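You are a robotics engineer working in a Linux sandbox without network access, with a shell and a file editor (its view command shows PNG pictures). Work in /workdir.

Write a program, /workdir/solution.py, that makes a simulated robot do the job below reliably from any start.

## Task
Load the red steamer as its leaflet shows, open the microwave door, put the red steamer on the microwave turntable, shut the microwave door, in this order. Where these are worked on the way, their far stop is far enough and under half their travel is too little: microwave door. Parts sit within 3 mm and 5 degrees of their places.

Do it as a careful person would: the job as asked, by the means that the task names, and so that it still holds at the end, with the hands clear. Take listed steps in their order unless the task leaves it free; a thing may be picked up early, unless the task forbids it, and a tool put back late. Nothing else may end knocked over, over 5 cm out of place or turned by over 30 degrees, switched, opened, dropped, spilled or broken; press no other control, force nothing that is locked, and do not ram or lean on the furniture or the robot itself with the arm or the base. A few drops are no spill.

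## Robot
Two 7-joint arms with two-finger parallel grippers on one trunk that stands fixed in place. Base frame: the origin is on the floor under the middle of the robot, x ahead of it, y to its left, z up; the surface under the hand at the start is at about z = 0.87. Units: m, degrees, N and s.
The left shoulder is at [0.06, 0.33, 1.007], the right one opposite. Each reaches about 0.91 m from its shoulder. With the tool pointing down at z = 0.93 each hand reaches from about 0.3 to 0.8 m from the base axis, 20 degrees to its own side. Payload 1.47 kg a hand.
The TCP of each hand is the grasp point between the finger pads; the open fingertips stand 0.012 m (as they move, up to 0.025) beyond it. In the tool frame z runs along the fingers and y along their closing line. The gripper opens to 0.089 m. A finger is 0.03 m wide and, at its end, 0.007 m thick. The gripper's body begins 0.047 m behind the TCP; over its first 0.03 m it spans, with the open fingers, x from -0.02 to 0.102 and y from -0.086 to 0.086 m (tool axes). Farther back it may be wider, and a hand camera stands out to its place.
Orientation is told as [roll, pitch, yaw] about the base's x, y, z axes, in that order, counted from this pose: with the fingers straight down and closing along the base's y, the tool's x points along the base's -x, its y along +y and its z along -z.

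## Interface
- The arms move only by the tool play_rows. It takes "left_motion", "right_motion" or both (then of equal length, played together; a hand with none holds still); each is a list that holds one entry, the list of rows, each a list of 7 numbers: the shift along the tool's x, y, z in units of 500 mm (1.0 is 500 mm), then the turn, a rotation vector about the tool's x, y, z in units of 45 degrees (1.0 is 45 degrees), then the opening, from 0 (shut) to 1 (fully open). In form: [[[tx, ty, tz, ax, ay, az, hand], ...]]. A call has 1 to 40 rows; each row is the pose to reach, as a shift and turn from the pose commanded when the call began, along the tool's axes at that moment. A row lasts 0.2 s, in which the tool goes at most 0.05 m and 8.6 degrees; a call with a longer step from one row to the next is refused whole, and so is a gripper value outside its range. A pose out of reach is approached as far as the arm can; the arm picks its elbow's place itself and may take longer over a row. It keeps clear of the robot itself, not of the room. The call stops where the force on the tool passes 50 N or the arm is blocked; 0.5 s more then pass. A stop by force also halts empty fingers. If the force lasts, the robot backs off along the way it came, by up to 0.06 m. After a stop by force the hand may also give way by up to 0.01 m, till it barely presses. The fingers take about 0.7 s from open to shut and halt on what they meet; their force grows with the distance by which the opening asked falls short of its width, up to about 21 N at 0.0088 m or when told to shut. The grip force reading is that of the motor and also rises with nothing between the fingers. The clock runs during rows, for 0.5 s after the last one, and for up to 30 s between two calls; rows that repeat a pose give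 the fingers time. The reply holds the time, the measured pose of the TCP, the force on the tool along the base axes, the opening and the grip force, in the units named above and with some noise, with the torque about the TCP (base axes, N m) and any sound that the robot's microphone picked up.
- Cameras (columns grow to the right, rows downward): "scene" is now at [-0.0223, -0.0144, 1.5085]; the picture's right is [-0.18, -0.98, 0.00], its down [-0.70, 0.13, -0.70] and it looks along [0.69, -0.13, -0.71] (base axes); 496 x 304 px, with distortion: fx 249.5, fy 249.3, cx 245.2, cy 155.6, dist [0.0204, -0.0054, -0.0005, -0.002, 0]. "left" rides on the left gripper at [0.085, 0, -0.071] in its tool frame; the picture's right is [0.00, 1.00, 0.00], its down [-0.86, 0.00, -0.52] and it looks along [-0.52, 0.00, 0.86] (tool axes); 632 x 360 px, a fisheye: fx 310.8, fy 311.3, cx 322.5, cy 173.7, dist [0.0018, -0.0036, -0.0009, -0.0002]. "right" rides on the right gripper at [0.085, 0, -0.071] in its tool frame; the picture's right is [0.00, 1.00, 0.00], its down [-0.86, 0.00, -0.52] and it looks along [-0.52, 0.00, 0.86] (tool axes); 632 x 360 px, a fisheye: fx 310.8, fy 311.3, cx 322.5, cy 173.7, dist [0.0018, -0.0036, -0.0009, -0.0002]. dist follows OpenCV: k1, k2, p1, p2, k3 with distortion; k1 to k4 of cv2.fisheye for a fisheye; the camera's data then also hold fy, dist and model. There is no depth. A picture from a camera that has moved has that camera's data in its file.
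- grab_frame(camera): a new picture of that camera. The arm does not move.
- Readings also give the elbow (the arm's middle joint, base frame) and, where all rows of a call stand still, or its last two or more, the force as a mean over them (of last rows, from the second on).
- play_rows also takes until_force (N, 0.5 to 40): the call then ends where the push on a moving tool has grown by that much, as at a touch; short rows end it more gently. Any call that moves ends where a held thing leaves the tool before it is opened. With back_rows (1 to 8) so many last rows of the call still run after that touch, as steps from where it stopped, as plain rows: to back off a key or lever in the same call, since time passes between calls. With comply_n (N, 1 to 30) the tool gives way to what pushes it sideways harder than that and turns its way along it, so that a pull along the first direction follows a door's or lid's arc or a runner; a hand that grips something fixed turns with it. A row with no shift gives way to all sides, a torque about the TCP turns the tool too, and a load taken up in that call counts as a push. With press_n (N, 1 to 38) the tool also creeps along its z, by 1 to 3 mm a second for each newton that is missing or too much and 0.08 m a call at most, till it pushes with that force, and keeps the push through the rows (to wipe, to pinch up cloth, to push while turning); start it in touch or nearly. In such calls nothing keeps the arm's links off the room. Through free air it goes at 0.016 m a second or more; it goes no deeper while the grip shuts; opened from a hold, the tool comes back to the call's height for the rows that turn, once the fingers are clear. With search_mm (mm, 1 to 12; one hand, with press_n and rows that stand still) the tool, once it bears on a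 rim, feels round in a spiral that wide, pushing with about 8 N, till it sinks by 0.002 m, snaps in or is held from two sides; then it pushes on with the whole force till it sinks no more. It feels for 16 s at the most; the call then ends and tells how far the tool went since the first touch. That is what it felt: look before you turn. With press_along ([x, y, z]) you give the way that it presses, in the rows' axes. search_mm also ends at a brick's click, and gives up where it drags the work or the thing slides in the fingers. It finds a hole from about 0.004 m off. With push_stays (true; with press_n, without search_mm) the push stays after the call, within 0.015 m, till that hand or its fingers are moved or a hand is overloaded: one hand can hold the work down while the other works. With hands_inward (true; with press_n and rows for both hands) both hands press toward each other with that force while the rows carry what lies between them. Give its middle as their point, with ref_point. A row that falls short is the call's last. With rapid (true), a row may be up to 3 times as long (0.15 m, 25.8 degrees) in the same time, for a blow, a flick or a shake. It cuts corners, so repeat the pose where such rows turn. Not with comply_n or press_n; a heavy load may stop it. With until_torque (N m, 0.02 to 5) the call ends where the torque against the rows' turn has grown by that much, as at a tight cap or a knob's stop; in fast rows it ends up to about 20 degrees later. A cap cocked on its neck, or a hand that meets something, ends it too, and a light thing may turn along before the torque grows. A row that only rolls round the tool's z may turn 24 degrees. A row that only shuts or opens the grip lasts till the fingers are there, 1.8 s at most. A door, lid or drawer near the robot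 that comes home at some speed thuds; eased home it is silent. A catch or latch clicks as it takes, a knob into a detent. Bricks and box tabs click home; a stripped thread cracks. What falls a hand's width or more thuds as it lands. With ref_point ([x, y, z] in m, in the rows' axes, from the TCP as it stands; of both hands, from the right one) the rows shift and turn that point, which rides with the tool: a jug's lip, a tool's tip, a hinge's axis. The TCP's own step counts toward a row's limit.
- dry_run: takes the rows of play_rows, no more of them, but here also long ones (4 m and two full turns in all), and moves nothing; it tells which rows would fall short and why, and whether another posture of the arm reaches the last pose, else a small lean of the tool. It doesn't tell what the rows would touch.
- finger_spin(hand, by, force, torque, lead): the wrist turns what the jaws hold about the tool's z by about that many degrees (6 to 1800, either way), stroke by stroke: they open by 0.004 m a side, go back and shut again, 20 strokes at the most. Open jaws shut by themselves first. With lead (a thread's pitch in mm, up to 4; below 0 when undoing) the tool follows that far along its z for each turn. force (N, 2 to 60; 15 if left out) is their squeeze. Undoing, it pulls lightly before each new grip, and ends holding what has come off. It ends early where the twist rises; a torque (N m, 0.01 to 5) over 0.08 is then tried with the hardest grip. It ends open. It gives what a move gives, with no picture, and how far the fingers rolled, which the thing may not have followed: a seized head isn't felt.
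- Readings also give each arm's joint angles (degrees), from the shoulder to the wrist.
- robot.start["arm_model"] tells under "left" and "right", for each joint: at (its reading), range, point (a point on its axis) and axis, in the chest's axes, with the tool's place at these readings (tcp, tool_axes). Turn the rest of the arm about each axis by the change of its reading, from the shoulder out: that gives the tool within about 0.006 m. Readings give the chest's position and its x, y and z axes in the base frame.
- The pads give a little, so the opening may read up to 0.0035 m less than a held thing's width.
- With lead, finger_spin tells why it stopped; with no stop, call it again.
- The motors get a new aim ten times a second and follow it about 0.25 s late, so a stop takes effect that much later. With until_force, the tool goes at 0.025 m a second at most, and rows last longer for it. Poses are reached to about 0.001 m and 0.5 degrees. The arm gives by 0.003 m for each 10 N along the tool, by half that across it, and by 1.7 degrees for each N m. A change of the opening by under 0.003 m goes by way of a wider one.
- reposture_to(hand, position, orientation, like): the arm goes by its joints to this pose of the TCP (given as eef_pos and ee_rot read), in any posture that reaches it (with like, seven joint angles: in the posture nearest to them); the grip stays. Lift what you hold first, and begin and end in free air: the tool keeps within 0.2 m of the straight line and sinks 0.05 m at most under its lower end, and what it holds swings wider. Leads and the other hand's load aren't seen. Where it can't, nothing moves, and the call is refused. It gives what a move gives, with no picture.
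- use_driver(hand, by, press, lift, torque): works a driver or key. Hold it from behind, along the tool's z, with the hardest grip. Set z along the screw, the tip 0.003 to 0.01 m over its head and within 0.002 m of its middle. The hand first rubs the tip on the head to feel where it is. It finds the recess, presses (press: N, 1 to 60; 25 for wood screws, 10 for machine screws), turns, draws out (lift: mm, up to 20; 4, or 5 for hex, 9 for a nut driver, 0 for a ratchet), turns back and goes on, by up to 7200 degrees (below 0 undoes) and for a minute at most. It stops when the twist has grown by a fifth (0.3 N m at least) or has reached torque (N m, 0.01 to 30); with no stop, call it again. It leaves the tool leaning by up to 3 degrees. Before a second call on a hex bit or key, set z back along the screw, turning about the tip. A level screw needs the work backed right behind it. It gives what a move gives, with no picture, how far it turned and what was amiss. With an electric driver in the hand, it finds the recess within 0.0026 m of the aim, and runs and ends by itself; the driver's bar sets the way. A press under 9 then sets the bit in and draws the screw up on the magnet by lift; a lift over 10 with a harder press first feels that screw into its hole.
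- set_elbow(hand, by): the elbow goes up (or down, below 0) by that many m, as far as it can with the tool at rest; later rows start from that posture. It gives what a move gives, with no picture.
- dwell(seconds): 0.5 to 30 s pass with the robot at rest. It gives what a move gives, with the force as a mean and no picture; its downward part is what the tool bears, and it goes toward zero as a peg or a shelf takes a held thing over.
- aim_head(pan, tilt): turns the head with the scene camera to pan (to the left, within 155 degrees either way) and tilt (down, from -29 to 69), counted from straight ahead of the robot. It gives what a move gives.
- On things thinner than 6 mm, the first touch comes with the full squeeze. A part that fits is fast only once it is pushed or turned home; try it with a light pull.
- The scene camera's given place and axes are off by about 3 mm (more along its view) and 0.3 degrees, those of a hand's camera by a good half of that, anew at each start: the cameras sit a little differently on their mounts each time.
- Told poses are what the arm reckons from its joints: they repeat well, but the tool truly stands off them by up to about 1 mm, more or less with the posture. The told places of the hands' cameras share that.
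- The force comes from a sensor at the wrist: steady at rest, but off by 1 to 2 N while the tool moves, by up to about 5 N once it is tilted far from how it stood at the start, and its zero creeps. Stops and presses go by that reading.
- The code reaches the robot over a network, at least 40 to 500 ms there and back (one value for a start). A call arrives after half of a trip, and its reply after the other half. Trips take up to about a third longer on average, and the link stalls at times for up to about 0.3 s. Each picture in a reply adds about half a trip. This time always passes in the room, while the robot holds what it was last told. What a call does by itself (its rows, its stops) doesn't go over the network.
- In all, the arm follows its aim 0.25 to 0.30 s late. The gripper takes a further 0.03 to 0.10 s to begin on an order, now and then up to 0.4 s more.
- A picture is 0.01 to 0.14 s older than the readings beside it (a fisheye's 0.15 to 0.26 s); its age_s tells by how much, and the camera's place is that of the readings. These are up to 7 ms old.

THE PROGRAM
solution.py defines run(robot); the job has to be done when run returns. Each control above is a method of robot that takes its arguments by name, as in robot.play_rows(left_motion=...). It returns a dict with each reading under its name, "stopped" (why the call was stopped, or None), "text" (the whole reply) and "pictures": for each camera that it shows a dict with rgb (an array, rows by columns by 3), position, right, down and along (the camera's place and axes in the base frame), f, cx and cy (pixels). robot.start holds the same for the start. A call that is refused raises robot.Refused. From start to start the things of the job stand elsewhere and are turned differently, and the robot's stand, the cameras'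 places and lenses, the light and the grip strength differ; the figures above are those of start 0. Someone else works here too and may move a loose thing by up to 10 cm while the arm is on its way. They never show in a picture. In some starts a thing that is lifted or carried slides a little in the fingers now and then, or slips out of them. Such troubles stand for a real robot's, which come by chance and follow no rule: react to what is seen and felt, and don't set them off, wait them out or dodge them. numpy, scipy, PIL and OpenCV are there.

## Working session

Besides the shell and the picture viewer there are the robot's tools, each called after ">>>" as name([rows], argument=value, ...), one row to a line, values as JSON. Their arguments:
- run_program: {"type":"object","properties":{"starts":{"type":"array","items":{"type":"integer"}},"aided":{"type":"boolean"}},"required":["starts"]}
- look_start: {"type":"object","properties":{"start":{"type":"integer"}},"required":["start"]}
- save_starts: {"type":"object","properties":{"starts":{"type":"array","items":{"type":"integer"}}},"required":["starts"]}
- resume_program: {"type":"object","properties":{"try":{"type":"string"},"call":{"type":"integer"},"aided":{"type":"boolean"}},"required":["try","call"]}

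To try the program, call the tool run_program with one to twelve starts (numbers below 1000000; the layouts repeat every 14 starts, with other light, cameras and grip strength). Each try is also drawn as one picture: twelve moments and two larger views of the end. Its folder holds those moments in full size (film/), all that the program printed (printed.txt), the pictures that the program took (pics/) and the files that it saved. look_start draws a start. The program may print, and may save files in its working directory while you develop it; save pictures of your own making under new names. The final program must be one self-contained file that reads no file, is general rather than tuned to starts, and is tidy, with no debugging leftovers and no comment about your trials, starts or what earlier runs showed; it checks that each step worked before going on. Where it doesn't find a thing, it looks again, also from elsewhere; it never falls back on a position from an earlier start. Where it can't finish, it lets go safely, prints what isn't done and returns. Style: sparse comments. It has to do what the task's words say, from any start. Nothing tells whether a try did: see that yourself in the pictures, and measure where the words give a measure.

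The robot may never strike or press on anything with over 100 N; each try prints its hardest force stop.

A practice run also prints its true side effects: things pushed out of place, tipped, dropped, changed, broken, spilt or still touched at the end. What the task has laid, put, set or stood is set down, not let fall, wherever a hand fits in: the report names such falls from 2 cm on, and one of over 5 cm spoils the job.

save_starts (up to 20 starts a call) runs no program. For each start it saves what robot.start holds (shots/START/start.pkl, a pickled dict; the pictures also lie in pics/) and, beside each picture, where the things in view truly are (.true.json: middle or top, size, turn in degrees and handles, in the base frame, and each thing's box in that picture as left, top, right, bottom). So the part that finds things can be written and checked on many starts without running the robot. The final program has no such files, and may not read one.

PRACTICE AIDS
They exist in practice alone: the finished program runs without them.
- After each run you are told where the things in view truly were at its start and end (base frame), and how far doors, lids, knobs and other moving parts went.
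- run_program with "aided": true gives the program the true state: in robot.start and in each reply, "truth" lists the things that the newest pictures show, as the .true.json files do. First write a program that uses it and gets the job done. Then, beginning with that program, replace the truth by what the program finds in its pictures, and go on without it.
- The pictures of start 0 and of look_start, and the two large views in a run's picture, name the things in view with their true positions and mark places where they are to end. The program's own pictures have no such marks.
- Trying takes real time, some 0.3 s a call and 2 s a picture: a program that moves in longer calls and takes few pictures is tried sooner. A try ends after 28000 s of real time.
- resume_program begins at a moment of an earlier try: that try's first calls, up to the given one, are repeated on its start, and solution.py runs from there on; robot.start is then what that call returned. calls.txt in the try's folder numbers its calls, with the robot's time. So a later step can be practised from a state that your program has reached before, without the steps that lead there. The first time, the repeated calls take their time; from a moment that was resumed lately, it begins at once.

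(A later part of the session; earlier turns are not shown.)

```bash
cd /workdir && cat dev/build.sh && sh dev/build.sh && wc solution.py && sed -n 1,420p solution.py
```

```text
cd /workdir; cat src/a_arm.py src/b_vision.py src/c_task.py "$@" > solution.py; mkdir -p dev/ver; cp solution.py dev/ver/$(date +%d_%H%M%S).py; python3 -m py_compile solution.py; wc -l solution.py
1503 solution.py
 1503  9261 74756 solution.py
"""Loads the steamer, opens the microwave, sets the steamer on the turntable and shuts the door."""
import contextlib
import itertools
import warnings
from collections import namedtuple

import cv2
import numpy as np
from scipy import ndimage
from scipy.spatial.transform import Rotation

warnings.filterwarnings("ignore", message="Gimbal lock")

UP = np.array([0.0, 0.0, 1.0])
DOWN = np.diag([-1.0, 1.0, -1.0])
SPAN = 0.0888
EYE = np.array([0.085, 0.0, -0.071])
EMPTY = np.zeros((0, 4))


class Trouble(Exception):
    pass


# ---------------------------------------------------------------- geometry

def unit(az):
    az = np.radians(az)
    return np.stack([np.cos(az), np.sin(az), 0 * az], -1)


def heading(v):
    return np.degrees(np.arctan2(v[1], v[0]))


def wrap(angle, period=360):
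    return (angle + period / 2) % period - period / 2


def norm(v):
    return np.linalg.norm(v, axis=-1)


def at(p, z):
    return np.array([p[0], p[1], z])


def turn(vector):
    return Rotation.from_rotvec(vector, degrees=True).as_matrix()


def turn_of(R):
    return Rotation.from_matrix(R).as_rotvec(degrees=True)


def down(yaw, lean=0.0, toward=0.0):
    """Fingers down with the camera on the side `yaw`, the tips leaning toward a heading."""
    return turn(lean * unit(toward - 90)) @ turn((yaw + 180) * UP) @ DOWN


def level(az, dip=0.0, roll=0.0):
    """Fingers along the heading `az`; with no roll the camera is on top."""
    return down(az, 90 - dip, az) @ turn(roll * UP)


def compose(a, b):
    return a[0] + a[1] @ b[0], a[1] @ b[1]


def inverse(a):
    return -a[0] @ a[1], a[1].T


def raised(pose, by):
    return pose[0] + by * UP, pose[1]


def backed(pose, by):
    return pose[0] - by * pose[1][:, 2], pose[1]


def between(a, b, step, swing):
    (p0, R0), (p1, R1) = a, b
    w = turn_of(R1 @ R0.T)
    n = int(max(norm(p1 - p0) / step, norm(w) / swing)) + 1
    return [(p0 + (p1 - p0) * k / n, turn(w * k / n) @ R0) for k in range(1, n + 1)]


def tip_length(opening):
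    return np.interp(opening, [0, 0.02, 0.036, 0.045, 0.06, 0.075, SPAN],
                     [0.0245, 0.025, 0.0246, 0.0237, 0.0211, 0.0171, 0.0122])


def block(centre, half, z0, z1, yaw=0.0, rounding=0.0):
    return np.array([centre[0], centre[1], (z0 + z1) / 2, half[0], half[1], (z1 - z0) / 2, yaw, rounding])


def post(centre, radius, z0, z1):
    return block(centre, (radius, radius), z0, z1, rounding=radius)


def clearance(balls, blocks):
    """Least gap between balls (..., n, 4) and upright blocks."""
    gap = np.ones(balls.shape[:-2])
    for b in blocks:
        d = np.abs((balls[..., :3] - b[:3]) @ turn(b[6] * UP)) - b[3:6]
        flat = d[..., :2] + b[7]
        d = np.stack([norm(np.maximum(flat, 0)) + np.minimum(flat.max(-1), 0) - b[7], d[..., 2]], -1)
        gap = np.minimum(gap, (norm(np.maximum(d, 0)) + np.minimum(d.max(-1), 0) - balls[..., 3]).min(-1))
    return gap


def moved(balls, p, R):
    centres = np.asarray(p)[..., None, :] + balls[:, :3] @ np.swapaxes(R, -1, -2)
    return np.concatenate([centres, np.broadcast_to(balls[:, 3:], centres.shape[:-1] + (1,))], -1)


def hand_balls(p, R, opening):
    y, z = opening / 2, tip_length(opening)
    half = [(x, y + 0.003, z - h, 0.005) for x in (-0.011, 0, 0.011) for h in (0.005, 0.018, 0.032)]
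    half += [(0, y + 0.007, z - 0.018, 0.008), (0, y + 0.007, z - 0.033, 0.009), (0, y + 0.008, z - 0.05, 0.016),
             (0, 0.036 + 0.8 * y, -0.056, 0.02), (0, 0.03 + 0.4 * y, -0.08, 0.025), (0, 0.025, -0.075, 0.028),
             (0, 0.015, -0.11, 0.04), (-0.03, 0.008, -0.1, 0.025)]
    middle = [(0.091, 0, -0.081, 0.029), (0.055, 0, -0.115, 0.025), (0, 0, -0.15, 0.045)]
    return moved(np.array(half + [(a, -b, c, r) for a, b, c, r in half] + middle), p, R)


def hand_gaps(poses, opening, blocks):
    return clearance(hand_balls(*map(np.array, zip(*poses)), opening), blocks)


# ---------------------------------------------------------------- arms

class Chain:
    """Kinematics of one arm, for many postures at once."""

    def __init__(self, start, side):
        model = start["arm_model"][side]
        axes, origin = np.array(start["chest axes"]), np.array(start["chest position"])
        self.zero = np.array(model["at"])
        self.low, self.high = np.array(model["range"]).T
        self.low[5] = max(self.low[5], -58)  # reposture_to bends the wrist no farther
        self.points = np.array(model["point"]) @ axes + origin
        self.axes = np.array(model["axis"]) @ axes
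        self.axes /= norm(self.axes)[:, None]
        self.tcp = np.array(model["tcp"]) @ axes + origin
        self.tool = turn(turn_of((np.array(model["tool_axes"]) @ axes).T))
        self.shoulder = self.points[0]

    def fk(self, q):
        q = np.atleast_2d(q)
        turns = turn((self.axes * (q - self.zero)[..., None]).reshape(-1, 3)).reshape(-1, 7, 3, 3)
        R, t = np.tile(np.eye(3), (len(q), 1, 1)), np.zeros((len(q), 3))
        points, axes = [], []
        for j in range(7):
            points.append(R @ self.points[j] + t)
            axes.append(R @ self.axes[j])
            R = R @ turns[:, j]
            t = points[j] - R @ self.points[j]
        return R @ self.tcp + t, R @ self.tool, points, axes

    def ik(self, p, R, q, steps, swivel=1.0):
        for _ in range(steps):
            p0, R0, points, axes = self.fk(q)
            error = np.c_[p - p0, 0.25 * np.radians(turn_of(R @ R0.transpose(0, 2, 1)))]
            size = norm(error)
            if size.max() < 2e-4:
                break
            J = np.stack([np.c_[np.cross(a, p0 - c), 0.25 * a] for a, c in zip(axes, points)], 1)
            J[:, 2] *= swivel
            error *= np.minimum(1, 0.08 / (size + 1e-9))[:, None]
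            step = J @ np.linalg.solve(J.transpose(0, 2, 1) @ J + 1e-4 * np.eye(6), error[..., None])
            q = np.clip(q + np.degrees(step[..., 0]), self.low + 3, self.high - 3)
        return q, size < 1e-3

    def postures(self, p, R):
        wrist = p - 0.247 * R[:, 2] - self.shoulder
        if norm(wrist) > 0.73:
            return []
        bearing = heading(wrist) * np.sign(self.axes[0, 2])
        upright = R[2, 2] < -0.75
        swivels = (0, -40, 40) if upright else (0, -15, 15, -30, 30, -50, 50, -80, 80)
        wrists = [(0, 90)] if upright else itertools.product((-120, 0, 120), (-60, 80))
        seeds = [(bearing - s, 10, s, 90, *w, roll) for w in wrists for s in swivels for roll in (-120, 0, 120)]
        q, ok = self.ik(p, R, np.array(seeds, float), 45, swivel=0.0)
        return q[ok][np.unique(np.round(q[ok] / 5), axis=0, return_index=True)[1]]

    def follow(self, q, poses):
        """The postures that straight moves through the poses lead to, and whether they get there."""
        trail, ok = [q], np.ones(len(q), bool)
        for a, b in zip(poses, poses[1:]):
            for p, R in between(a, b, 0.04, 10):
                q, reached = self.ik(p, R, q, 6)
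                trail.append(q)
                ok &= reached
        return np.array(trail), ok

    def balls(self, q, opening):
        """Balls that cover the links, and those that cover the hand."""
        p, R, c, a = self.fk(q)
        forearm = a[4] * np.sum((c[4] - c[3]) * a[4], -1, keepdims=True)
        links = [(c[1] + k * (c[2] - c[1]), 0.065) for k in (0.5, 0.75)]
        links += [(c[3] + k * a[3], 0.055) for k in (-0.045, 0.045)]
        links += [(c[4] - k * forearm, r) for k, r in ((0.8, 0.07), (0.6, 0.055), (0.45, 0.05), (0.3, 0.05), (0.15, 0.055))]
        links += [(c[4] + k * a[5], 0.045) for k in (-0.03, 0.03)]
        links += [(p - k * R[:, :, 2], 0.045) for k in (0.19, 0.23, 0.27)]
        return np.stack([np.c_[centre, np.full(len(p), r)] for centre, r in links], 1), hand_balls(p, R, opening)


class Arm:
    def __init__(self, robot, side, room):
        self.robot, self.side, self.room = robot, side, room
        self.chain = Chain(robot.start, side)
        self.other = None
        self.load = EMPTY
        self.sounds = ""
        self.opening = robot.start[side + "_width"]
        self.read(robot.start)

    def read(self, reply):
        side = self.side
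        self.p = np.array(reply[side + "_eef_pos"], float)
        self.R = Rotation.from_euler("xyz", reply[side + "_ee_rot"], degrees=True).as_matrix() @ DOWN
        self.q = np.array(reply[side + "_joint angles"], float)
        self.width, self.squeeze = reply[side + "_width"], reply[side + "_gripper_force"]
        self.force = np.array(reply.get(side + "_mean force", reply[side + "_force"]), float)
        self.stopped = reply.get("stopped") or ""
        # A light hold on something soft can be reported as lost while it lasts.
        self.blocked = self.stopped and not (self.opening > 0 and "left the tool" in self.stopped)
        self.sounds += reply.get("text", "").partition("heard")[2].partition("\n")[0]

    @property
    def pose(self):
        return self.p, self.R

    def covers(self, camera):
        """Groups of balls round the parts of this arm that a camera may see."""
        links, hand = (balls[0] + (0, 0, 0, 0.002) for balls in self.chain.balls(self.q, self.width))
        if camera != self.side:
            return [links[k:k + 2] for k in range(len(links) - 1)] + [hand]
        hand = hand_balls(self.p, self.R, self.width) + (0, 0, 0, 0.002)
        return [hand[k + i:k + j] for k in (0, 17) for i, j in ((0, 11), (10, 12), (11, 13))] + [moved(self.load, *self.pose)]

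    def play(self, poses, **options):
        """Goes through closely spaced poses; tells whether it got to the last."""
        for _ in range(len(poses) // 40 + 5):
            part = poses[:40]
            rows = [np.r_[(p - self.p) @ self.R / 0.5, turn_of(self.R.T @ R) / 45, np.clip(self.opening / SPAN, 0, 1)] for p, R in part]
            self.read(self.robot.play_rows(**{self.side + "_motion": [np.array(rows).tolist()]}, **options))
            if self.blocked:
                break
            poses = poses[np.argmin([norm(p - self.p) for p, _ in part]) if self.stopped else 40:]
            if not poses:
                return True
        return False

    def move(self, p=None, R=None, step=0.035, swing=7.0):
        goal = (self.p if p is None else p, self.R if R is None else R)
        return self.play(between(self.pose, goal, step, swing) + [goal])

    def settle(self, p, R, **pace):
        if not self.move(p, R, **pace):
            return False
        return (norm(p - self.p) < 0.0004 and norm(turn_of(R @ self.R.T)) < 0.3) or self.move(p, R)

    def touch(self, p, force, step=0.001):
        """Creeps toward p; tells whether it met something. A jolt can stop it too, so a stop has to repeat."""
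        R, last, before, way = self.R, None, self.force, p - self.p
        for _ in range(6):
            if self.play(between(self.pose, (p, R), step, 1), until_force=force if last is None else 1.25 * force):
                return (before - self.force) @ way > 0.7 * force * norm(way)
            if norm(p - self.p) < 0.0025 or "force" not in self.stopped or (last is not None and norm(self.p - last) < 0.0015):
                break
            last = self.p
        return True

    def grip(self, opening):
        """Sets the opening and waits till the fingers are at rest."""
        self.opening = opening
        for _ in range(4):
            before = self.width
            self.play([self.pose] * 2)
            if abs(self.width - max(before, opening)) < 0.001:
                break

    def gaps(self, q, hand=True):
        """How far each posture keeps from the room and from the robot itself."""
        links, palm = self.chain.balls(q, self.width)
        balls = np.concatenate([links, palm, moved(self.load, *self.chain.fk(q)[:2])], 1) if hand else links
        other = np.concatenate(self.other.chain.balls(self.other.q, self.other.width), 1)[0]
        body = [post(b, b[3], b[2] - b[3], b[2] + b[3]) for b in other[other[:, 3] > 0.015] + (0, 0, 0, 0.03)]
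        body += [block((-0.1, 0), (0.23, 0.45), 0, 0.75), post((-0.06, 0), 0.1, 0, 1.6)]
        own = norm(palm[:, :, None, :3] - links[:, None, :7, :3]) - palm[:, :, None, 3] - links[:, None, :7, 3]
        bases = [post(arm.chain.shoulder, 0.11, 0, 1.08) for arm in (self, self.other)]
        return np.minimum.reduce([clearance(balls, self.room() + body), own.min((1, 2)) + 0.03,
                                  clearance(np.concatenate([links[:, 8:], palm], 1), bases) + 0.02])

    def plan(self, poses, q=None):
        """Postures for the first pose from which straight moves lead through the others, the best first."""
        q = self.chain.postures(*poses[0]) if q is None else q
        if len(q) == 0:
            return []
        trail, ok = self.chain.follow(q, poses)
        if not ok.any():
            return []
        trail = trail[:, ok]
        gap = self.gaps(trail.reshape(-1, 7), hand=False).reshape(trail.shape[:2]).min(0)
        slack = np.minimum(trail - self.chain.low, self.chain.high - trail).min((0, 2))
        slack = np.minimum(slack, 75 - np.abs(trail[..., 3] - 98).max(0))
        wrist_bend = np.abs(trail[..., 5]).min(0)
        merit = np.minimum(gap, 0.05) + 0.003 * np.minimum(slack, 15) + 0.0006 * np.minimum(wrist_bend - 18, 0)
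        merit -= 1e-4 * np.abs(trail[..., 2]).max(0) + 1e-5 * norm(trail[0] - self.q)
        return [(merit[k], trail[0, k]) for k in np.argsort(-merit) if gap[k] > 0.008 and slack[k] > 4]

    def detours(self, goal):
        yield []
        line = np.linspace(self.q, goal, 5)
        p, R = self.chain.fk(line)[:2]
        ends = p[[0, 0, 2, 4, 4], 2]
        for heights, lean in itertools.product([ends, *(max(ends[::4]) + rise for rise in (0.01, 0.05, 0.1, 0.2))], (0, 25)):
            p[:, 2] = heights
            above, ok = self.chain.ik(p, turn(lean * unit(heading((p - self.chain.shoulder).T) - 90)) @ R, line, 15)
            yield from (above[k] for k in ([2], [0], [4], [1], [3], [1, 3], [0, 4]) if ok[k].all())
        rng = np.random.default_rng(0)
        vias = line[2] + rng.normal(size=(600, 7)) * rng.uniform(10, 60, (600, 1))
        vias = np.clip(vias, self.chain.low + 10, self.chain.high - 10)
        vias = vias[(self.gaps(vias) > 0.05) & (vias[:, 3] > 35)]
        if len(self.load):
            vias = vias[self.chain.fk(vias)[1][:, 2, 2] < -0.7]
        yield from vias[np.argsort(norm(vias - self.q) + norm(vias - goal))][:60, None]

    def routes(self, goal):
        """Lists of postures that lead to the goal; first those that keep well clear of everything but near their ends."""
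        ends, tight = np.array([self.q, goal]), []
        end_gaps = self.gaps(ends)
        for vias in self.detours(goal) if end_gaps[1] > 0.002 else ():
            stops = [*vias, goal]
            path = np.concatenate([np.linspace(a, b, int(np.abs(b - a).max() / 3) + 3) for a, b in zip([self.q] + stops, stops)])
            gaps, wanted = self.gaps(path), (end_gaps - 0.003 + 0.0007 * np.abs(path[:, None] - ends).max(-1)).min(1)
            shortfall, danger = ((np.minimum(wanted, margin) - gaps).max() for margin in (0.03, 0.008))
            if shortfall <= 0:
                yield stops
            elif danger <= 0:
                tight.append((shortfall, stops))
        yield from (stops for _, stops in sorted(tight, key=lambda route: route[0]))

    def hops(self, a, b):
        """Splits a swing so that the tool keeps near a straight line in each part."""
        p = self.chain.fk(np.linspace(a, b, 13))[0]
        if norm(p - np.linspace(p[0], p[-1], 13)).max() > 0.14 or p[:, 2].min() < min(p[0, 2], p[-1, 2]) - 0.03:
            return self.hops(a, (a + b) / 2) + self.hops((a + b) / 2, b)
        return [b]

    def swing_to(self, q, tolerance=0.03):
        """Goes by the joints; tells whether the arm took the posture that was asked."""
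        p, R = self.chain.fk(q)[:2]
        angles = Rotation.from_matrix(R[0] @ DOWN).as_euler("xyz", degrees=True)
        self.read(self.robot.reposture_to(hand=self.side, position=p[0].tolist(), orientation=angles.tolist(), like=q.tolist()))
        asked, taken = self.chain.balls(np.array([q, self.q]), self.width)[0]
        return not self.stopped and norm(asked - taken).max() < tolerance

    def reach(self, *poses):
        """Goes through free air to the first pose, in a posture that suits the others; tells whether it got there."""
        for retry, (skip_goals, skip_routes) in enumerate(((0, 0), (0, 0), (0, 4), (1, 0), (1, 8), (2, 0), (0, 12), (0, 16))):
            routes = (stops for _, goal in self.plan(poses)[skip_goals:][:4] for stops in self.routes(goal))
            stops = next(itertools.islice(routes, skip_routes, None), None)
            if not stops:
                continue
            *vias, goal = (q for a, b in zip([self.q] + stops, stops) for q in self.hops(a, b))
            with contextlib.suppress(self.robot.Refused):
                if all(map(self.swing_to, vias)):
                    if self.swing_to(goal, 0.06) or (retry and not self.stopped and self.plan(poses, self.q[None])):
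                        return True
                if self.stopped and "left the tool" not in self.stopped:
                    raise Trouble(f"the {self.side} arm has met something")
        return False

    def travel(self, *poses):
        if not self.reach(*poses):
            raise Trouble(f"the {self.side} arm finds no way to {np.round(poses[0][0], 2)}")


# ---------------------------------------------------------------- the things
# A pose is (middle of the foot, axes). The base's handle lies along its -x.

COUNTER = 0.87
HALF = 0.07
WALL = 0.0683
NEST = 0.006
SEAT = 0.0467
FLOOR = 0.01

Kind = namedtuple("Kind", "name height width squeeze tips solids")
BASE = Kind("red base", 0.03, 0.003, 0, 0.009, ())
GREEN = Kind("green basket", 0.05, 0.003, 0, 0.021, ())
WHITE = Kind("white basket", 0.05, 0.003, 0, 0.021, ())
LID = Kind("lid", 0.008, 0.038, 0, 0.0125, ())
CORN = Kind("corn", 0.032, 0.04, 0.034, 0.008, (((0.0204, 0), (0.0204, 0.032)),))
DUMPLING = Kind("dumpling", 0.03, 0.035, 0.032, 0.0042, (
    ((0.0155, 0), (0.0177, 0.005), (0.018, 0.011), (0.0175, 0.016), (0.0145, 0.023), (0.008, 0.029)),))
PLUG = Kind("vent plug", 0.026, 0.0255, 0, 0.0135, (
    ((0.013, 0.012), (0.013, 0.0235), (0.0105, 0.026)), ((0.006, 0), (0.008, 0.004), (0.008, 0.013))))

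# Weights of red, green and blue that make a thing stand out.
TINT = {BASE: (1, -0.5, -0.5), LID: (1, -0.5, -0.5), GREEN: (-0.5, 1, -0.5), WHITE: (0.3, 0.3, 0.3),
        CORN: (1, -0.2, -0.8), DUMPLING: None, PLUG: None}


def colour_mask(kind, rgb):
    r, g, b = np.moveaxis(rgb, -1, 0)
    if kind in (BASE, LID):
        return (r - g > 0.2 * r + 8) & (g - b < 0.3 * (r - g))
    if kind is GREEN:
        return g - np.maximum(r, b) > 0.1 * g + 4
    if kind is CORN:
        return (g - b > 0.42 * g + 10) & (g > 0.55 * r) & (g < 1.05 * r)
    return (np.ptp(rgb, axis=-1) < (0.62 if kind is DUMPLING else 0.36) * rgb.max(-1)) & (r > 40) & (r > 0.8 * b)


def rim_outline(kind):
```

```bash
cd /workdir && sed -n 420,860p solution.py
```

```text
def rim_outline(kind):
    """Points on the outer top edge of a square part, with their outward normals."""
    out = np.repeat(unit(np.arange(4) * 90.0), 25, 0)
    return out * HALF + np.cross(UP, out) * np.tile(np.linspace(-0.06, 0.06, 25), 4)[:, None] + kind.height * UP, out


def silhouette(kind, eye):
    """Points on the outline of a round thing as seen from `eye`, with their outward normals."""
    ray = kind.height / 2 * UP - eye
    frame = Rotation.align_vectors([ray], [UP])[0].as_matrix()
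    hulls = []
    for solid in kind.solids:
        cloud = np.concatenate([r * unit(np.arange(0, 360, 7.5)) + z * UP for r, z in solid])
        seen = (cloud - eye) @ frame
        flat = np.float32(1000 * seen[:, :2] / seen[:, 2:])
        ring = cv2.convexHull(flat, returnPoints=False)[:, 0]
        hulls.append(np.c_[flat, cloud][np.r_[ring, ring[0]]])
    points, normals = [], []
    for hull in hulls:
        run = np.r_[0, np.cumsum(norm(np.diff(hull[:, :2], axis=0)))]
        steps = np.linspace(0, run[-1], int(run[-1] * norm(ray) / 2), endpoint=False)
        even = np.stack([np.interp(steps, run, column) for column in hull.T], 1)
        along = np.roll(even[:, :2], -1, 0) - np.roll(even[:, :2], 1, 0)
        bare = [all(h is hull or cv2.pointPolygonTest(np.float32(h[:, :2]), tuple(e[:2]), False) < 0 for h in hulls) for e in even]
        points.append(even[bare, 2:])
        normals.append((np.c_[along[:, 1], -along[:, 0]] / norm(along)[:, None] @ frame[:, :2].T)[bare])
    return np.concatenate(points), np.concatenate(normals)


def straight_edges(points, normals, along, tint):
    def model(eye):
        across = np.cross(along, points - eye)
        across *= (np.sign(np.sum(across * normals, 1)) / norm(across))[:, None]
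        return points, across, tint
    return model


def edge_model(kind):
    if kind.solids:
        return lambda eye: (*silhouette(kind, eye), TINT[kind])
    points, out = rim_outline(kind)
    if kind is not LID:
        points, out = np.r_[points, (points - 2 * (HALF - WALL) * out)[::2]], np.r_[out, -out[::2]]
    return straight_edges(points, out, np.cross(UP, out), TINT[kind])


# The microwave's frame: on the floor under its face, at the door's free edge, x into the cavity.
HINGE = np.array([0.013, 0.3954, 0.0])
POCKET = np.array([0.0078, 0.0317, 1.03])
TURNTABLE = np.array([0.1743, 0.204, 0.948])
DOOR_TOP = 1.178


def panel(x, y0, y1, z0, z1, tint, sides="rlbt"):
    """Rows of point, outward normal, direction and tint along the chosen sides of an upright rectangle."""
    ys, zs = np.arange(y0 + 0.008, y1 - 0.007, 0.004), np.arange(z0 + 0.008, z1 - 0.007, 0.004)
    rows = {"r": [(x, y0, z, 0, -1, 0, 0, 0, 1) for z in zs], "l": [(x, y1, z, 0, 1, 0, 0, 0, 1) for z in zs],
            "b": [(x, y, z0, 0, 0, -1, 0, 1, 0) for y in ys], "t": [(x, y, z1, 0, 0, 1, 0, 1, 0) for y in ys]}
    return [(*row, *tint) for side in sides for row in rows[side]]


KEYPAD = np.array(panel(0, -0.09, -0.008, 0.9155, 1.16, (-1, 0, 1)) + panel(0, -0.084, -0.016, 1.1187, 1.1503, (-0.3, 0, -0.3)))
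DOOR = np.array(panel(0.008, 0.025, 0.0465, 0.985, 1.099, (-0.3, -0.3, -0.3), "l")
                + panel(0.01, 0.076, 0.3475, 0.9592, 1.1155, (-0.7, 0, 0.2)) + panel(0, 0, 0.4, 0.904, 1.17, (0.7, 0, -0.2), "b"))
FACE = np.concatenate([KEYPAD, DOOR])
GREEN_BAND = np.array(panel(-HALF, -HALF, HALF, BASE.height, BASE.height + GREEN.height - NEST, TINT[GREEN]))


# ---------------------------------------------------------------- vision

MOUNT_PLAY = np.array([0.002, 0.002, 0.004, 0.2, 0.2, 0.2])


class View:
    """A picture with its lens. `offset` corrects the camera's mount; `hidden` holds groups of balls to blank out."""

    def __init__(self, picture, offset, hidden):
        self.lens, self.offset = picture, offset
        axes = np.array([picture["right"], picture["down"], picture["along"]]).T
        self.mount = np.array(picture["position"]), turn(turn_of(axes))
        self.rgb = np.float32(picture["rgb"])
        mask = np.zeros(self.rgb.shape[:2], np.uint8)
        rows, columns = np.indices(mask.shape)
        if picture.get("model") == "fisheye":
            mask[np.hypot(columns - picture["cx"], rows - picture["cy"]) > 1.02 * picture["f"]] = 1
        star = np.array([d / norm(d) for d in itertools.product((-1.0, 0.0, 1.0), repeat=3) if any(d)])
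        for balls in hidden:
            cloud = (balls[:, None, :3] + balls[:, None, 3:] * star).reshape(-1, 3)
            ray = cloud - self.mount[0]
            cloud = cloud[ray @ axes[:, 2] > 0.3 * norm(ray)]
            if len(cloud) > 2:
                cv2.fillConvexPoly(mask, cv2.convexHull(np.int32(self.project(cloud))), 1)
        self.rgb[mask > 0] = np.nan

    def pose(self, offset=None):
        offset = self.offset if offset is None else offset
        return compose(self.mount, (offset[:3], turn(offset[3:])))

    def project(self, points, offset=None):
        (p, R), lens = self.pose(offset), self.lens
        x, y, z = np.moveaxis((points - p) @ R, -1, 0)
        k = lens.get("dist", [0] * 4)
        if lens.get("model") == "fisheye":
            r = np.hypot(x, y) + 1e-12
            angle = np.arctan2(r, z)
            gain = angle * np.polyval([*k[::-1], 1], np.minimum(angle, 1.3) ** 2) / r
        else:
            z = np.maximum(z, 1e-3)
            gain = np.polyval([k[1], k[0], 1], np.minimum((x * x + y * y) / (z * z), 2)) / z
        return np.stack([lens["f"] * gain * x + lens["cx"], lens.get("fy", lens["f"]) * gain * y + lens["cy"]], -1)

    def sample(self, points):
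        pixels = np.float32(self.project(points)).reshape(len(points), -1, 2)
        return cv2.remap(self.rgb, pixels, None, cv2.INTER_LINEAR, borderValue=(np.nan,) * 3).reshape(points.shape)

    def edges(self, points, normals, reach, tint):
        """Where the edge next to each point is seen, and how strong it is."""
        steps = np.linspace(-1.5, 1.5, 61) * reach
        rays = points - self.mount[0]
        along = np.cross(normals, rays) / self.lens["f"]
        line = points[:, None] + steps[:, None] * normals[:, None]
        rgb = np.mean([self.sample(line + k * along[:, None]) for k in (-1.5, 0, 1.5)], 0)
        pixel = np.median(norm(rays)) / self.lens["f"] / (steps[1] - steps[0])
        slope = ndimage.gaussian_filter1d(rgb, max(0.8 * pixel, 1), axis=1, order=1, mode="nearest", truncate=2.5) * max(pixel, 1)
        if tint is None:
            strength = np.hypot(slope.mean(-1), 3 * (slope[..., 0] - slope[..., 2]))
        else:
            strength = -np.sum(slope * np.reshape(tint, (-1, 1, 3)), -1)
        seen = np.isfinite(strength[:, 22:39]).all(1)
        strength = np.nan_to_num(strength)
        peaks = strength * (strength >= ndimage.maximum_filter1d(strength, 3))
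        k = 8 + np.argmax((peaks * np.exp(-(steps / reach) ** 2))[:, 8:-8], 1)
        a, b, c = (strength[np.arange(len(k)), k + j] for j in (-1, 0, 1))
        shift = steps[k] + np.clip((c - a) / (2 * (2 * b - a - c) + 1e-6), -0.5, 0.5) * (steps[1] - steps[0])
        return points + shift[:, None] * normals, np.where(seen, b, np.nan)


def fit(model, pose, views, shift, swing, reaches=(0.006, 0.003, 0.002), calibrate=False, tolerance=0.001, swell=0.0, contrast=1.5):
    """Draws a model onto the edges in the views. Gives the pose and the share of edge points that agree."""
    spread = np.r_[np.broadcast_to(shift, 3), np.broadcast_to(swing, 3), swell, MOUNT_PLAY * calibrate]
    offset, x = views[0].offset, np.zeros(13)

    def posed(x):
        return pose[0] + (x * spread)[:3], turn((x * spread)[3:6]) @ pose[1]

    def misfit(x):
        p, R = posed(x)
        return np.concatenate([np.sum((view.project(p + local @ R.T, view.offset + (x * spread)[7:]) - pixel) * gauge, 1)
                               for view, local, pixel, gauge, _ in found]) + x[6] * swell

    for reach in reaches:
        (p, R), found = posed(x), []
        for view in views:
            local, normals, tint = model((view.mount[0] - p) @ R)
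            nudge = compose(view.pose(), inverse(view.pose(view.offset + (x * spread)[7:])))
            points, normals = nudge[0] + (p + local @ R.T) @ nudge[1].T, normals @ R.T
            points, strength = view.edges(points, normals, reach, tint)
            seen = np.isfinite(strength)
            pixel = view.project(points[seen])
            gauge = (view.project((points + 1e-4 * normals)[seen]) - pixel) / 1e-4
            found.append((view, local[seen], pixel, gauge / norm(gauge)[:, None] ** 2, strength[seen]))
        strength = np.concatenate([f[4] for f in found])
        if len(strength) < 15:
            return pose, 0.0
        for _ in range(5):
            error = misfit(x)
            weight = np.clip(strength / 6, 0, 1) / (1 + (error / (0.2 * reach)) ** 2) / (0.25 * reach) ** 2
            J = np.stack([(misfit(x + 1e-3 * e) - error) * 1e3 if s else 0 * error for e, s in zip(np.eye(13), spread)], 1)
            x -= np.linalg.solve(J.T @ (J * weight[:, None]) + np.eye(13), J.T @ (weight * error) + x)
    share = np.mean((np.abs(misfit(x)) < tolerance) & (strength > contrast))
    if calibrate and share > 0.6:
        offset += (x * spread)[7:]
    return posed(x), share


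class Plan:
    """What the views show on one plane: colours and the directions of edges."""

    def __init__(self, views, centre, half, z, cell=0.001, axes=np.eye(3)):
        x, y = (np.arange(c - h, c + h, cell) for c, h in zip(centre, np.broadcast_to(half, 2)))
        self.grid, self.cell = np.stack(np.broadcast_arrays(x[:, None], y, z), -1) @ axes.T, cell
        self.rgb, self.field, total = 0, 0, 0
        for view in views:
            rgb = view.sample(self.grid)
            smooth = cv2.GaussianBlur(np.log(rgb + 25), (5, 5), 0.8)
            gx, gy = np.gradient(3 * smooth - 2 * smooth.mean(-1, keepdims=True), axis=(0, 1))
            power = np.nan_to_num((gx * gx + gy * gy).mean(-1))
            field = np.stack([(gx * gx - gy * gy).mean(-1), 2 * (gx * gy).mean(-1)], -1)
            field /= np.sqrt(power * cv2.dilate(power, np.ones((5, 5))))[..., None] + 4e-4
            rays = view.mount[0] - self.grid
            weight = np.float32((rays @ axes[:, 2] / norm(rays)) ** 8 * (power > 0))[..., None]
            self.rgb += np.nan_to_num(rgb) * weight
            self.field += np.nan_to_num(field) * weight
            total += weight
        self.rgb /= total + 1e-6
        self.field /= total + 0.02

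    def correlate(self, image, points, weights):
        size = int(np.abs(points[:, :2]).max() / self.cell) + 2
        kernel = np.zeros((2 * size + 1,) * 2, np.float32)
        np.add.at(kernel, tuple(np.int32(np.round(points[:, :2] / self.cell)).T + size), weights / len(points))
        return cv2.filter2D(np.float32(image), -1, cv2.GaussianBlur(kernel, (3, 3), 0.6), borderType=cv2.BORDER_CONSTANT)

    def match(self, points, normals):
        angle = 2 * np.arctan2(normals[:, 1], normals[:, 0])
        return self.correlate(self.field[..., 0], points, np.cos(angle)) + self.correlate(self.field[..., 1], points, np.sin(angle))

    def search(self, outlines, mask, least, apart, inset=0.003):
        """The best places for any of the outlines where the mask holds inside them: (score, place, which)."""
        scores = np.array([self.match(p, n) * np.minimum(1, 1.3 * self.correlate(mask, p - inset * n, 1.0)) for p, n in outlines])
        best, hits = scores.max(0), []
        while best.max() > least and len(hits) < 12:
            i, j = np.unravel_index(best.argmax(), best.shape)
            hits.append((best[i, j], self.grid[i, j], scores[:, i, j].argmax()))
            best[norm(self.grid - self.grid[i, j]) < apart] = 0
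        return hits


def spot_squares(kind, views, centre, half, z):
    points, normals = rim_outline(kind)
    turns = turn(np.arange(0, 90, 2.5)[:, None] * UP)
    plan = Plan(views, centre, half, z + kind.height, 0.002)
    hits = plan.search([(points @ R.T, normals @ R.T) for R in turns], colour_mask(kind, plan.rgb), 0.15, 0.008 if len(views) == 1 else 0.1, 0.012)
    return [(score, (at(p, z), turns[k])) for score, p, k in hits]


def spot_rounds(kind, views, centre, half, z):
    turns = [np.eye(3)]
    if kind is not DUMPLING:
        turns += [turn(90 * unit(az)) for az in np.arange(0, 180 if kind is CORN else 360, 20.0)]
    middle, hits = kind.height / 2 * UP, []
    for group, rise in ((turns[:1], 0.014 if kind is DUMPLING else kind.height - 0.003), (turns[1:], kind.width / 2)):
        if group:
            outlines = [silhouette(kind, R[2]) for R in group]
            outlines = [((p - middle) @ R.T, n @ R.T) for (p, n), R in zip(outlines, group)]
            plan = Plan(views, centre, half, z + rise)
            for score, p, k in plan.search(outlines, colour_mask(kind, plan.rgb), 0.22, 0.022):
                hits.append((score, (at(p, z) if len(group) == 1 else p - group[k] @ middle, group[k])))
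    return sorted(hits, key=lambda hit: -hit[0])


def spot_microwave(views):
    best = 0, None
    for yaw, x in itertools.product((0, -5, 5, -10, 10), np.arange(0.48, 0.8, 0.008)):
        R = turn(yaw * UP)
        plan = Plan(views, (0.1, 1.03), (0.6, 0.16), x, 0.004, R[:, [1, 2, 0]])
        score = plan.match(FACE[:, 1:3] - (0, 1.03), FACE[:, 4:6])[:, 40]
        if score.max() > best[0]:
            best = score.max(), (at(plan.grid[score.argmax(), 40], 0), R)
    return best


def face_model(rows):
    return straight_edges(*np.split(rows, 4, 1))


# ---------------------------------------------------------------- handling

class Thing:
    def __init__(self, kind, pose):
        self.kind, self.pose = kind, pose

    @property
    def middle(self):
        return self.pose[0] + self.pose[1][:, 2] * self.kind.height / 2

    @property
    def yaw(self):
        return heading(self.pose[1][:, 0])

    @property
    def upright(self):
        return self.pose[1][2, 2] > 0.8

    @property
    def radius(self):
        return self.kind.width / 2 if self.kind.solids else HALF

    def overlaps(self, other):
        return norm((self.middle - other.middle)[:2]) < 0.8 * (self.radius + other.radius)

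    def blocks(self):
        p, top = self.middle, self.middle[2] + self.kind.height / 2
        if self.kind.solids:
            return [post(p, self.radius, 0, top) if self.upright else post(p, 1.4 * self.radius, 0, p[2] + self.radius)]
        if self.kind is LID:
            return [block(p, (HALF, HALF), 0, top + 0.002, self.yaw), post(p, LID.width / 2, 0, top + 0.02)]
        walls = [block(p + WALL * unit(a), (HALF - WALL, HALF), 0, top, a) for a in self.yaw + np.arange(4) * 90]
        return walls + [block(p - 0.092 * unit(self.yaw), (0.022, 0.016), top - 0.024, top, self.yaw)] * (self.kind is BASE)

    def balls(self):
        if self.kind.solids:
            return np.array([(0, 0, self.kind.height / 2, 1.1 * self.radius)])
        spots = list(itertools.product((-0.053, -0.018, 0.018, 0.053), repeat=2)) + [(-0.095, 0)] * (self.kind is BASE)
        return np.array([(x, y, 0.018, 0.022) for x, y in spots])


def twins(kind, pose):
    """The poses in which a thing looks the same."""
    same = [(pose[0], pose[1] @ turn(a * UP)) for a in range(0, 360, 15 if kind.solids else 360 if kind is BASE else 90)]
    return same + [compose(twin, (kind.height * UP, DOWN)) for twin in same if kind is CORN]


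def holds(kind, upright):
    """Ways to hold a thing: a cost, and the tool's pose in the thing's frame."""
    def hold(tips, yaw, lean, depth=0.0):
        return backed((tips, down(yaw, lean, yaw)), tip_length(kind.width) - depth)

    if not upright and kind is DUMPLING:
        return [(0, hold(height * UP, 0, lean, 0.0085)) for height, lean in ((0.02, 60), (0.011, 90), (0.011, -90), (0.011, -115))]
    if not upright:
        return [(0, hold(0.02 * UP, 0, lean, depth)) for lean, depth in ((60, 0.0035), (90, 0.008), (-90, 0.008))]
    ways = []
    for lean in (0, 12, 24, 36):
        if kind is PLUG or (kind is DUMPLING and lean):
            sites = [(lean / 3000 * unit(0), 0)]
        elif kind.solids:
            sites = [(offset * unit(0), 0) for offset in (-0.004, 0.004)]
        elif kind is LID:
            sites = [(0 * UP, yaw) for yaw in (0, 30, 60)]
        else:
            sites = [(WALL * unit(wall), wall + side) for wall in ((0, 90, -90) if kind is BASE else (0,)) for side in (90, -90)]
        ways += [(lean * 4e-4, hold(site + (kind.tips + 0.013 * np.sin(np.radians(lean))) * UP, yaw, lean)) for site, yaw in sites]
    return ways


def nest(layer):
    return layer.pose[0] + (layer.kind.height - NEST) * UP, turn(layer.yaw * UP)


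def seats(basket):
    return [(basket.pose[0] + SEAT * unit(a) + FLOOR * UP, turn(a * UP)) for a in basket.yaw + 45 + np.arange(4) * 90]


def with_handle(pose, views):
    """The pose of a red square turned to suit its handle; None where it has none."""
    patch = np.array([[(x, y + k, 0.026) for x in (-0.106, -0.098, -0.09) for k in (-0.007, 0.007)] for y in (-0.04, 0, 0.04)])
    for _, R in twins(LID, pose):
        rgb = np.concatenate([view.sample(pose[0] + patch @ R.T) for view in views], 1)
        one_side, middle, other_side = colour_mask(BASE, rgb).sum(1) / (np.isfinite(rgb[..., 0]).sum(1) + 0.5)
        if middle - min(one_side, other_side) > 0.5:
            return pose[0], R
    return None


def spot(kinds, views, centre, half, z, least):
    """Where the views show things of these kinds standing at about the height z: (score, thing)."""
    hits = []
    for kind in kinds:
        for score, pose in (spot_rounds if kind.solids else spot_squares)(kind, views, centre, half, z):
            pose = with_handle(pose, views) if kind is BASE else pose
            if pose and score > least:
                hits.append((score + 0.2 * (kind is BASE), Thing(kind, pose)))
    return hits


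def surest(hits):
    """The best of the hits that can all be true together."""
    found = []
    for _, thing in sorted(hits, key=lambda hit: -hit[0]):
        if thing.kind is PLUG and any(other.kind is CORN and thing.overlaps(other) for _, other in hits):
            continue  # the pale core of a cob
        if not any(thing.overlaps(other) or (other.kind is thing.kind and not thing.kind.solids) for other in found):
            found.append(thing)
    return found


def pleated(view, foot):
    """Whether a dumpling shows the twelve pleats of its top."""
    rings = np.array([foot + r * unit(np.arange(0, 360, 4.0)) + z * UP for r, z in ((0.009, 0.027), (0.011, 0.026), (0.013, 0.024))])
    ripples = np.abs(np.fft.rfft(np.log(view.sample(rings).mean(-1) + 10).mean(0)))
    return not norm(ripples[10:15]) < max(0.45, 0.62 * norm(ripples[5:10]))


def tumbled(dumpling, view):
    """The best fit of a dumpling at the tilts at which it can rest, by its outline and the rim of its flat underside."""
    def model(eye):
        points, normals = silhouette(DUMPLING, eye)
        out = unit(np.arange(0, 360 if eye[2] < -0.2 * norm(eye) else 0, 8.0))
        rim, across, _ = straight_edges(0.0138 * out, out, np.cross(UP, out), None)(eye)
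        return np.r_[points, rim], np.r_[normals, across], None

    turns = [turn(tilt * unit(az)) for tilt in (97, 131, 158) for az in range(0, 360, 30)]
    poses = [backed((dumpling.middle + 0.001 * UP, R), DUMPLING.height / 2) for R in turns]
    fits = [fit(model, pose, [view], (0.003, 0.003, 0), (0, 0, 12), (0.003, 0.002), swell=0.0002, contrast=3) for pose in poses]
    return max(fits, key=lambda found: found[1])


def refine(thing, view):
    """Fits a thing closely; gives the share of its outline that agrees."""
    model = edge_model(thing.kind)
    if thing.kind.solids:
        swing = 0, 0, 0 if thing.upright else 10
        thing.pose, share = fit(model, thing.pose, [view], (0.003, 0.003, 0), swing, (0.003, 0.002), swell=0.0002)
        if thing.kind is DUMPLING and share > 0.4 and not pleated(view, thing.pose[0]):
            thing.pose, share = tumbled(thing, view)
    else:
        pose = fit(model, thing.pose, [view], (0.005, 0.005, 0.002), (0, 0, 3), (0.005, 0.003))[0]
        thing.pose, share = fit(model, pose, [view], 0.003, 1.5, (0.003, 0.002))
    return share


def perforated(view, centre):
    """Whether the steam holes of a basket's floor show at a place."""
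    grey = cv2.GaussianBlur(np.log(Plan([view], centre, 0.013, centre[2], 0.0005).rgb.mean(-1) + 10), (0, 0), 1.2)
    lines = np.ones((11, 1)), np.ones((1, 11)), np.eye(8), np.eye(8)[::-1]
    dots = np.min([ndimage.black_tophat(grey, footprint=line) for line in lines], 0)
    return np.percentile(dots[8:-8, 8:-8], 95) > 0.05


def locate(kinds, view, centre, half, z, guesses=()):
    """The things that one close picture shows, fitted."""
    least, credit = (1.25, 0.45) if kinds[0].solids else (1.05, 0.35)
    hits = spot(kinds, [view], centre, half, z, 0.25) + [(credit, Thing(t.kind, t.pose)) for t in guesses]
    shares = [refine(thing, view) for _, thing in hits]
    return surest([(score + 2 * share, thing) for (score, thing), share in zip(hits, shares) if share > 0.7 and score + share > least])


# ---------------------------------------------------------------- the job

# Keep-out zones in the microwave's frame (x, y, z ranges): counter, side counter, tall cabinet,
# microwave, wall cupboard, its handles, and the strips of counter with other things on them.
ZONES = np.array([(-0.19, 0.6, -1.5, 0.55, 0, COUNTER), (-0.435, -0.1, -1.5, -0.204, 0, COUNTER), (-0.195, 0.6, 0.49, 1.2, 0, 2),
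                  (-0.008, 0.4, -0.103, 0.416, 0, 1.185), (-0.025, 0.6, -0.4, 0.55, 1.395, 2.2), (-0.075, 0, -0.045, 0.075, 1.41, 2.2),
                  (0.225, 0.6, -0.5, 0, 0, 0.93), (0.255, 0.6, -0.5, 0, 0, 1.15),
                  (-0.115, -0.022, -0.6, -0.44, 0, 0.97), (-0.105, 0.6, -1.5, -0.58, 0, 0.97), (-0.03, 0.2, -0.6, -0.47, 0, 0.895),
                  (0.15, 0.6, -1.5, -0.48, 0, 1.15), (-0.1, 0.6, -1.5, -0.9, 0, 1.15)])
SURVEY = [(-0.1, -0.12), (0.05, -0.22), (0.05, -0.42), (-0.11, -0.42), (-0.11, -0.26), (-0.27, -0.33), (-0.27, -0.58), (-0.27, -0.82)]
SIGHT = np.array([-0.517, 0.0, 0.856])
HOOK = np.array([0.0, -0.048, 0.0125])
FLAT_HOLD = np.array([-0.097, 0.0, 0.017]), level(0, 0, 90)
SIDE_HOLD = backed((np.array([-0.097, 0.0, 0.024]), level(0, 15)), tip_length(0.031))
BORE = 0.016
# The steamer's way from the turntable's rim to its middle: distance, tilt, heading.
DESCENT = [(0.0606, 6.6, 15), (0.028, 6, 20), (0, 1.5, 24), (0, -0.4, 24)]
ROUNDS = (CORN, DUMPLING, PLUG)


class Job:
    def __init__(self, robot):
        self.robot = robot
```

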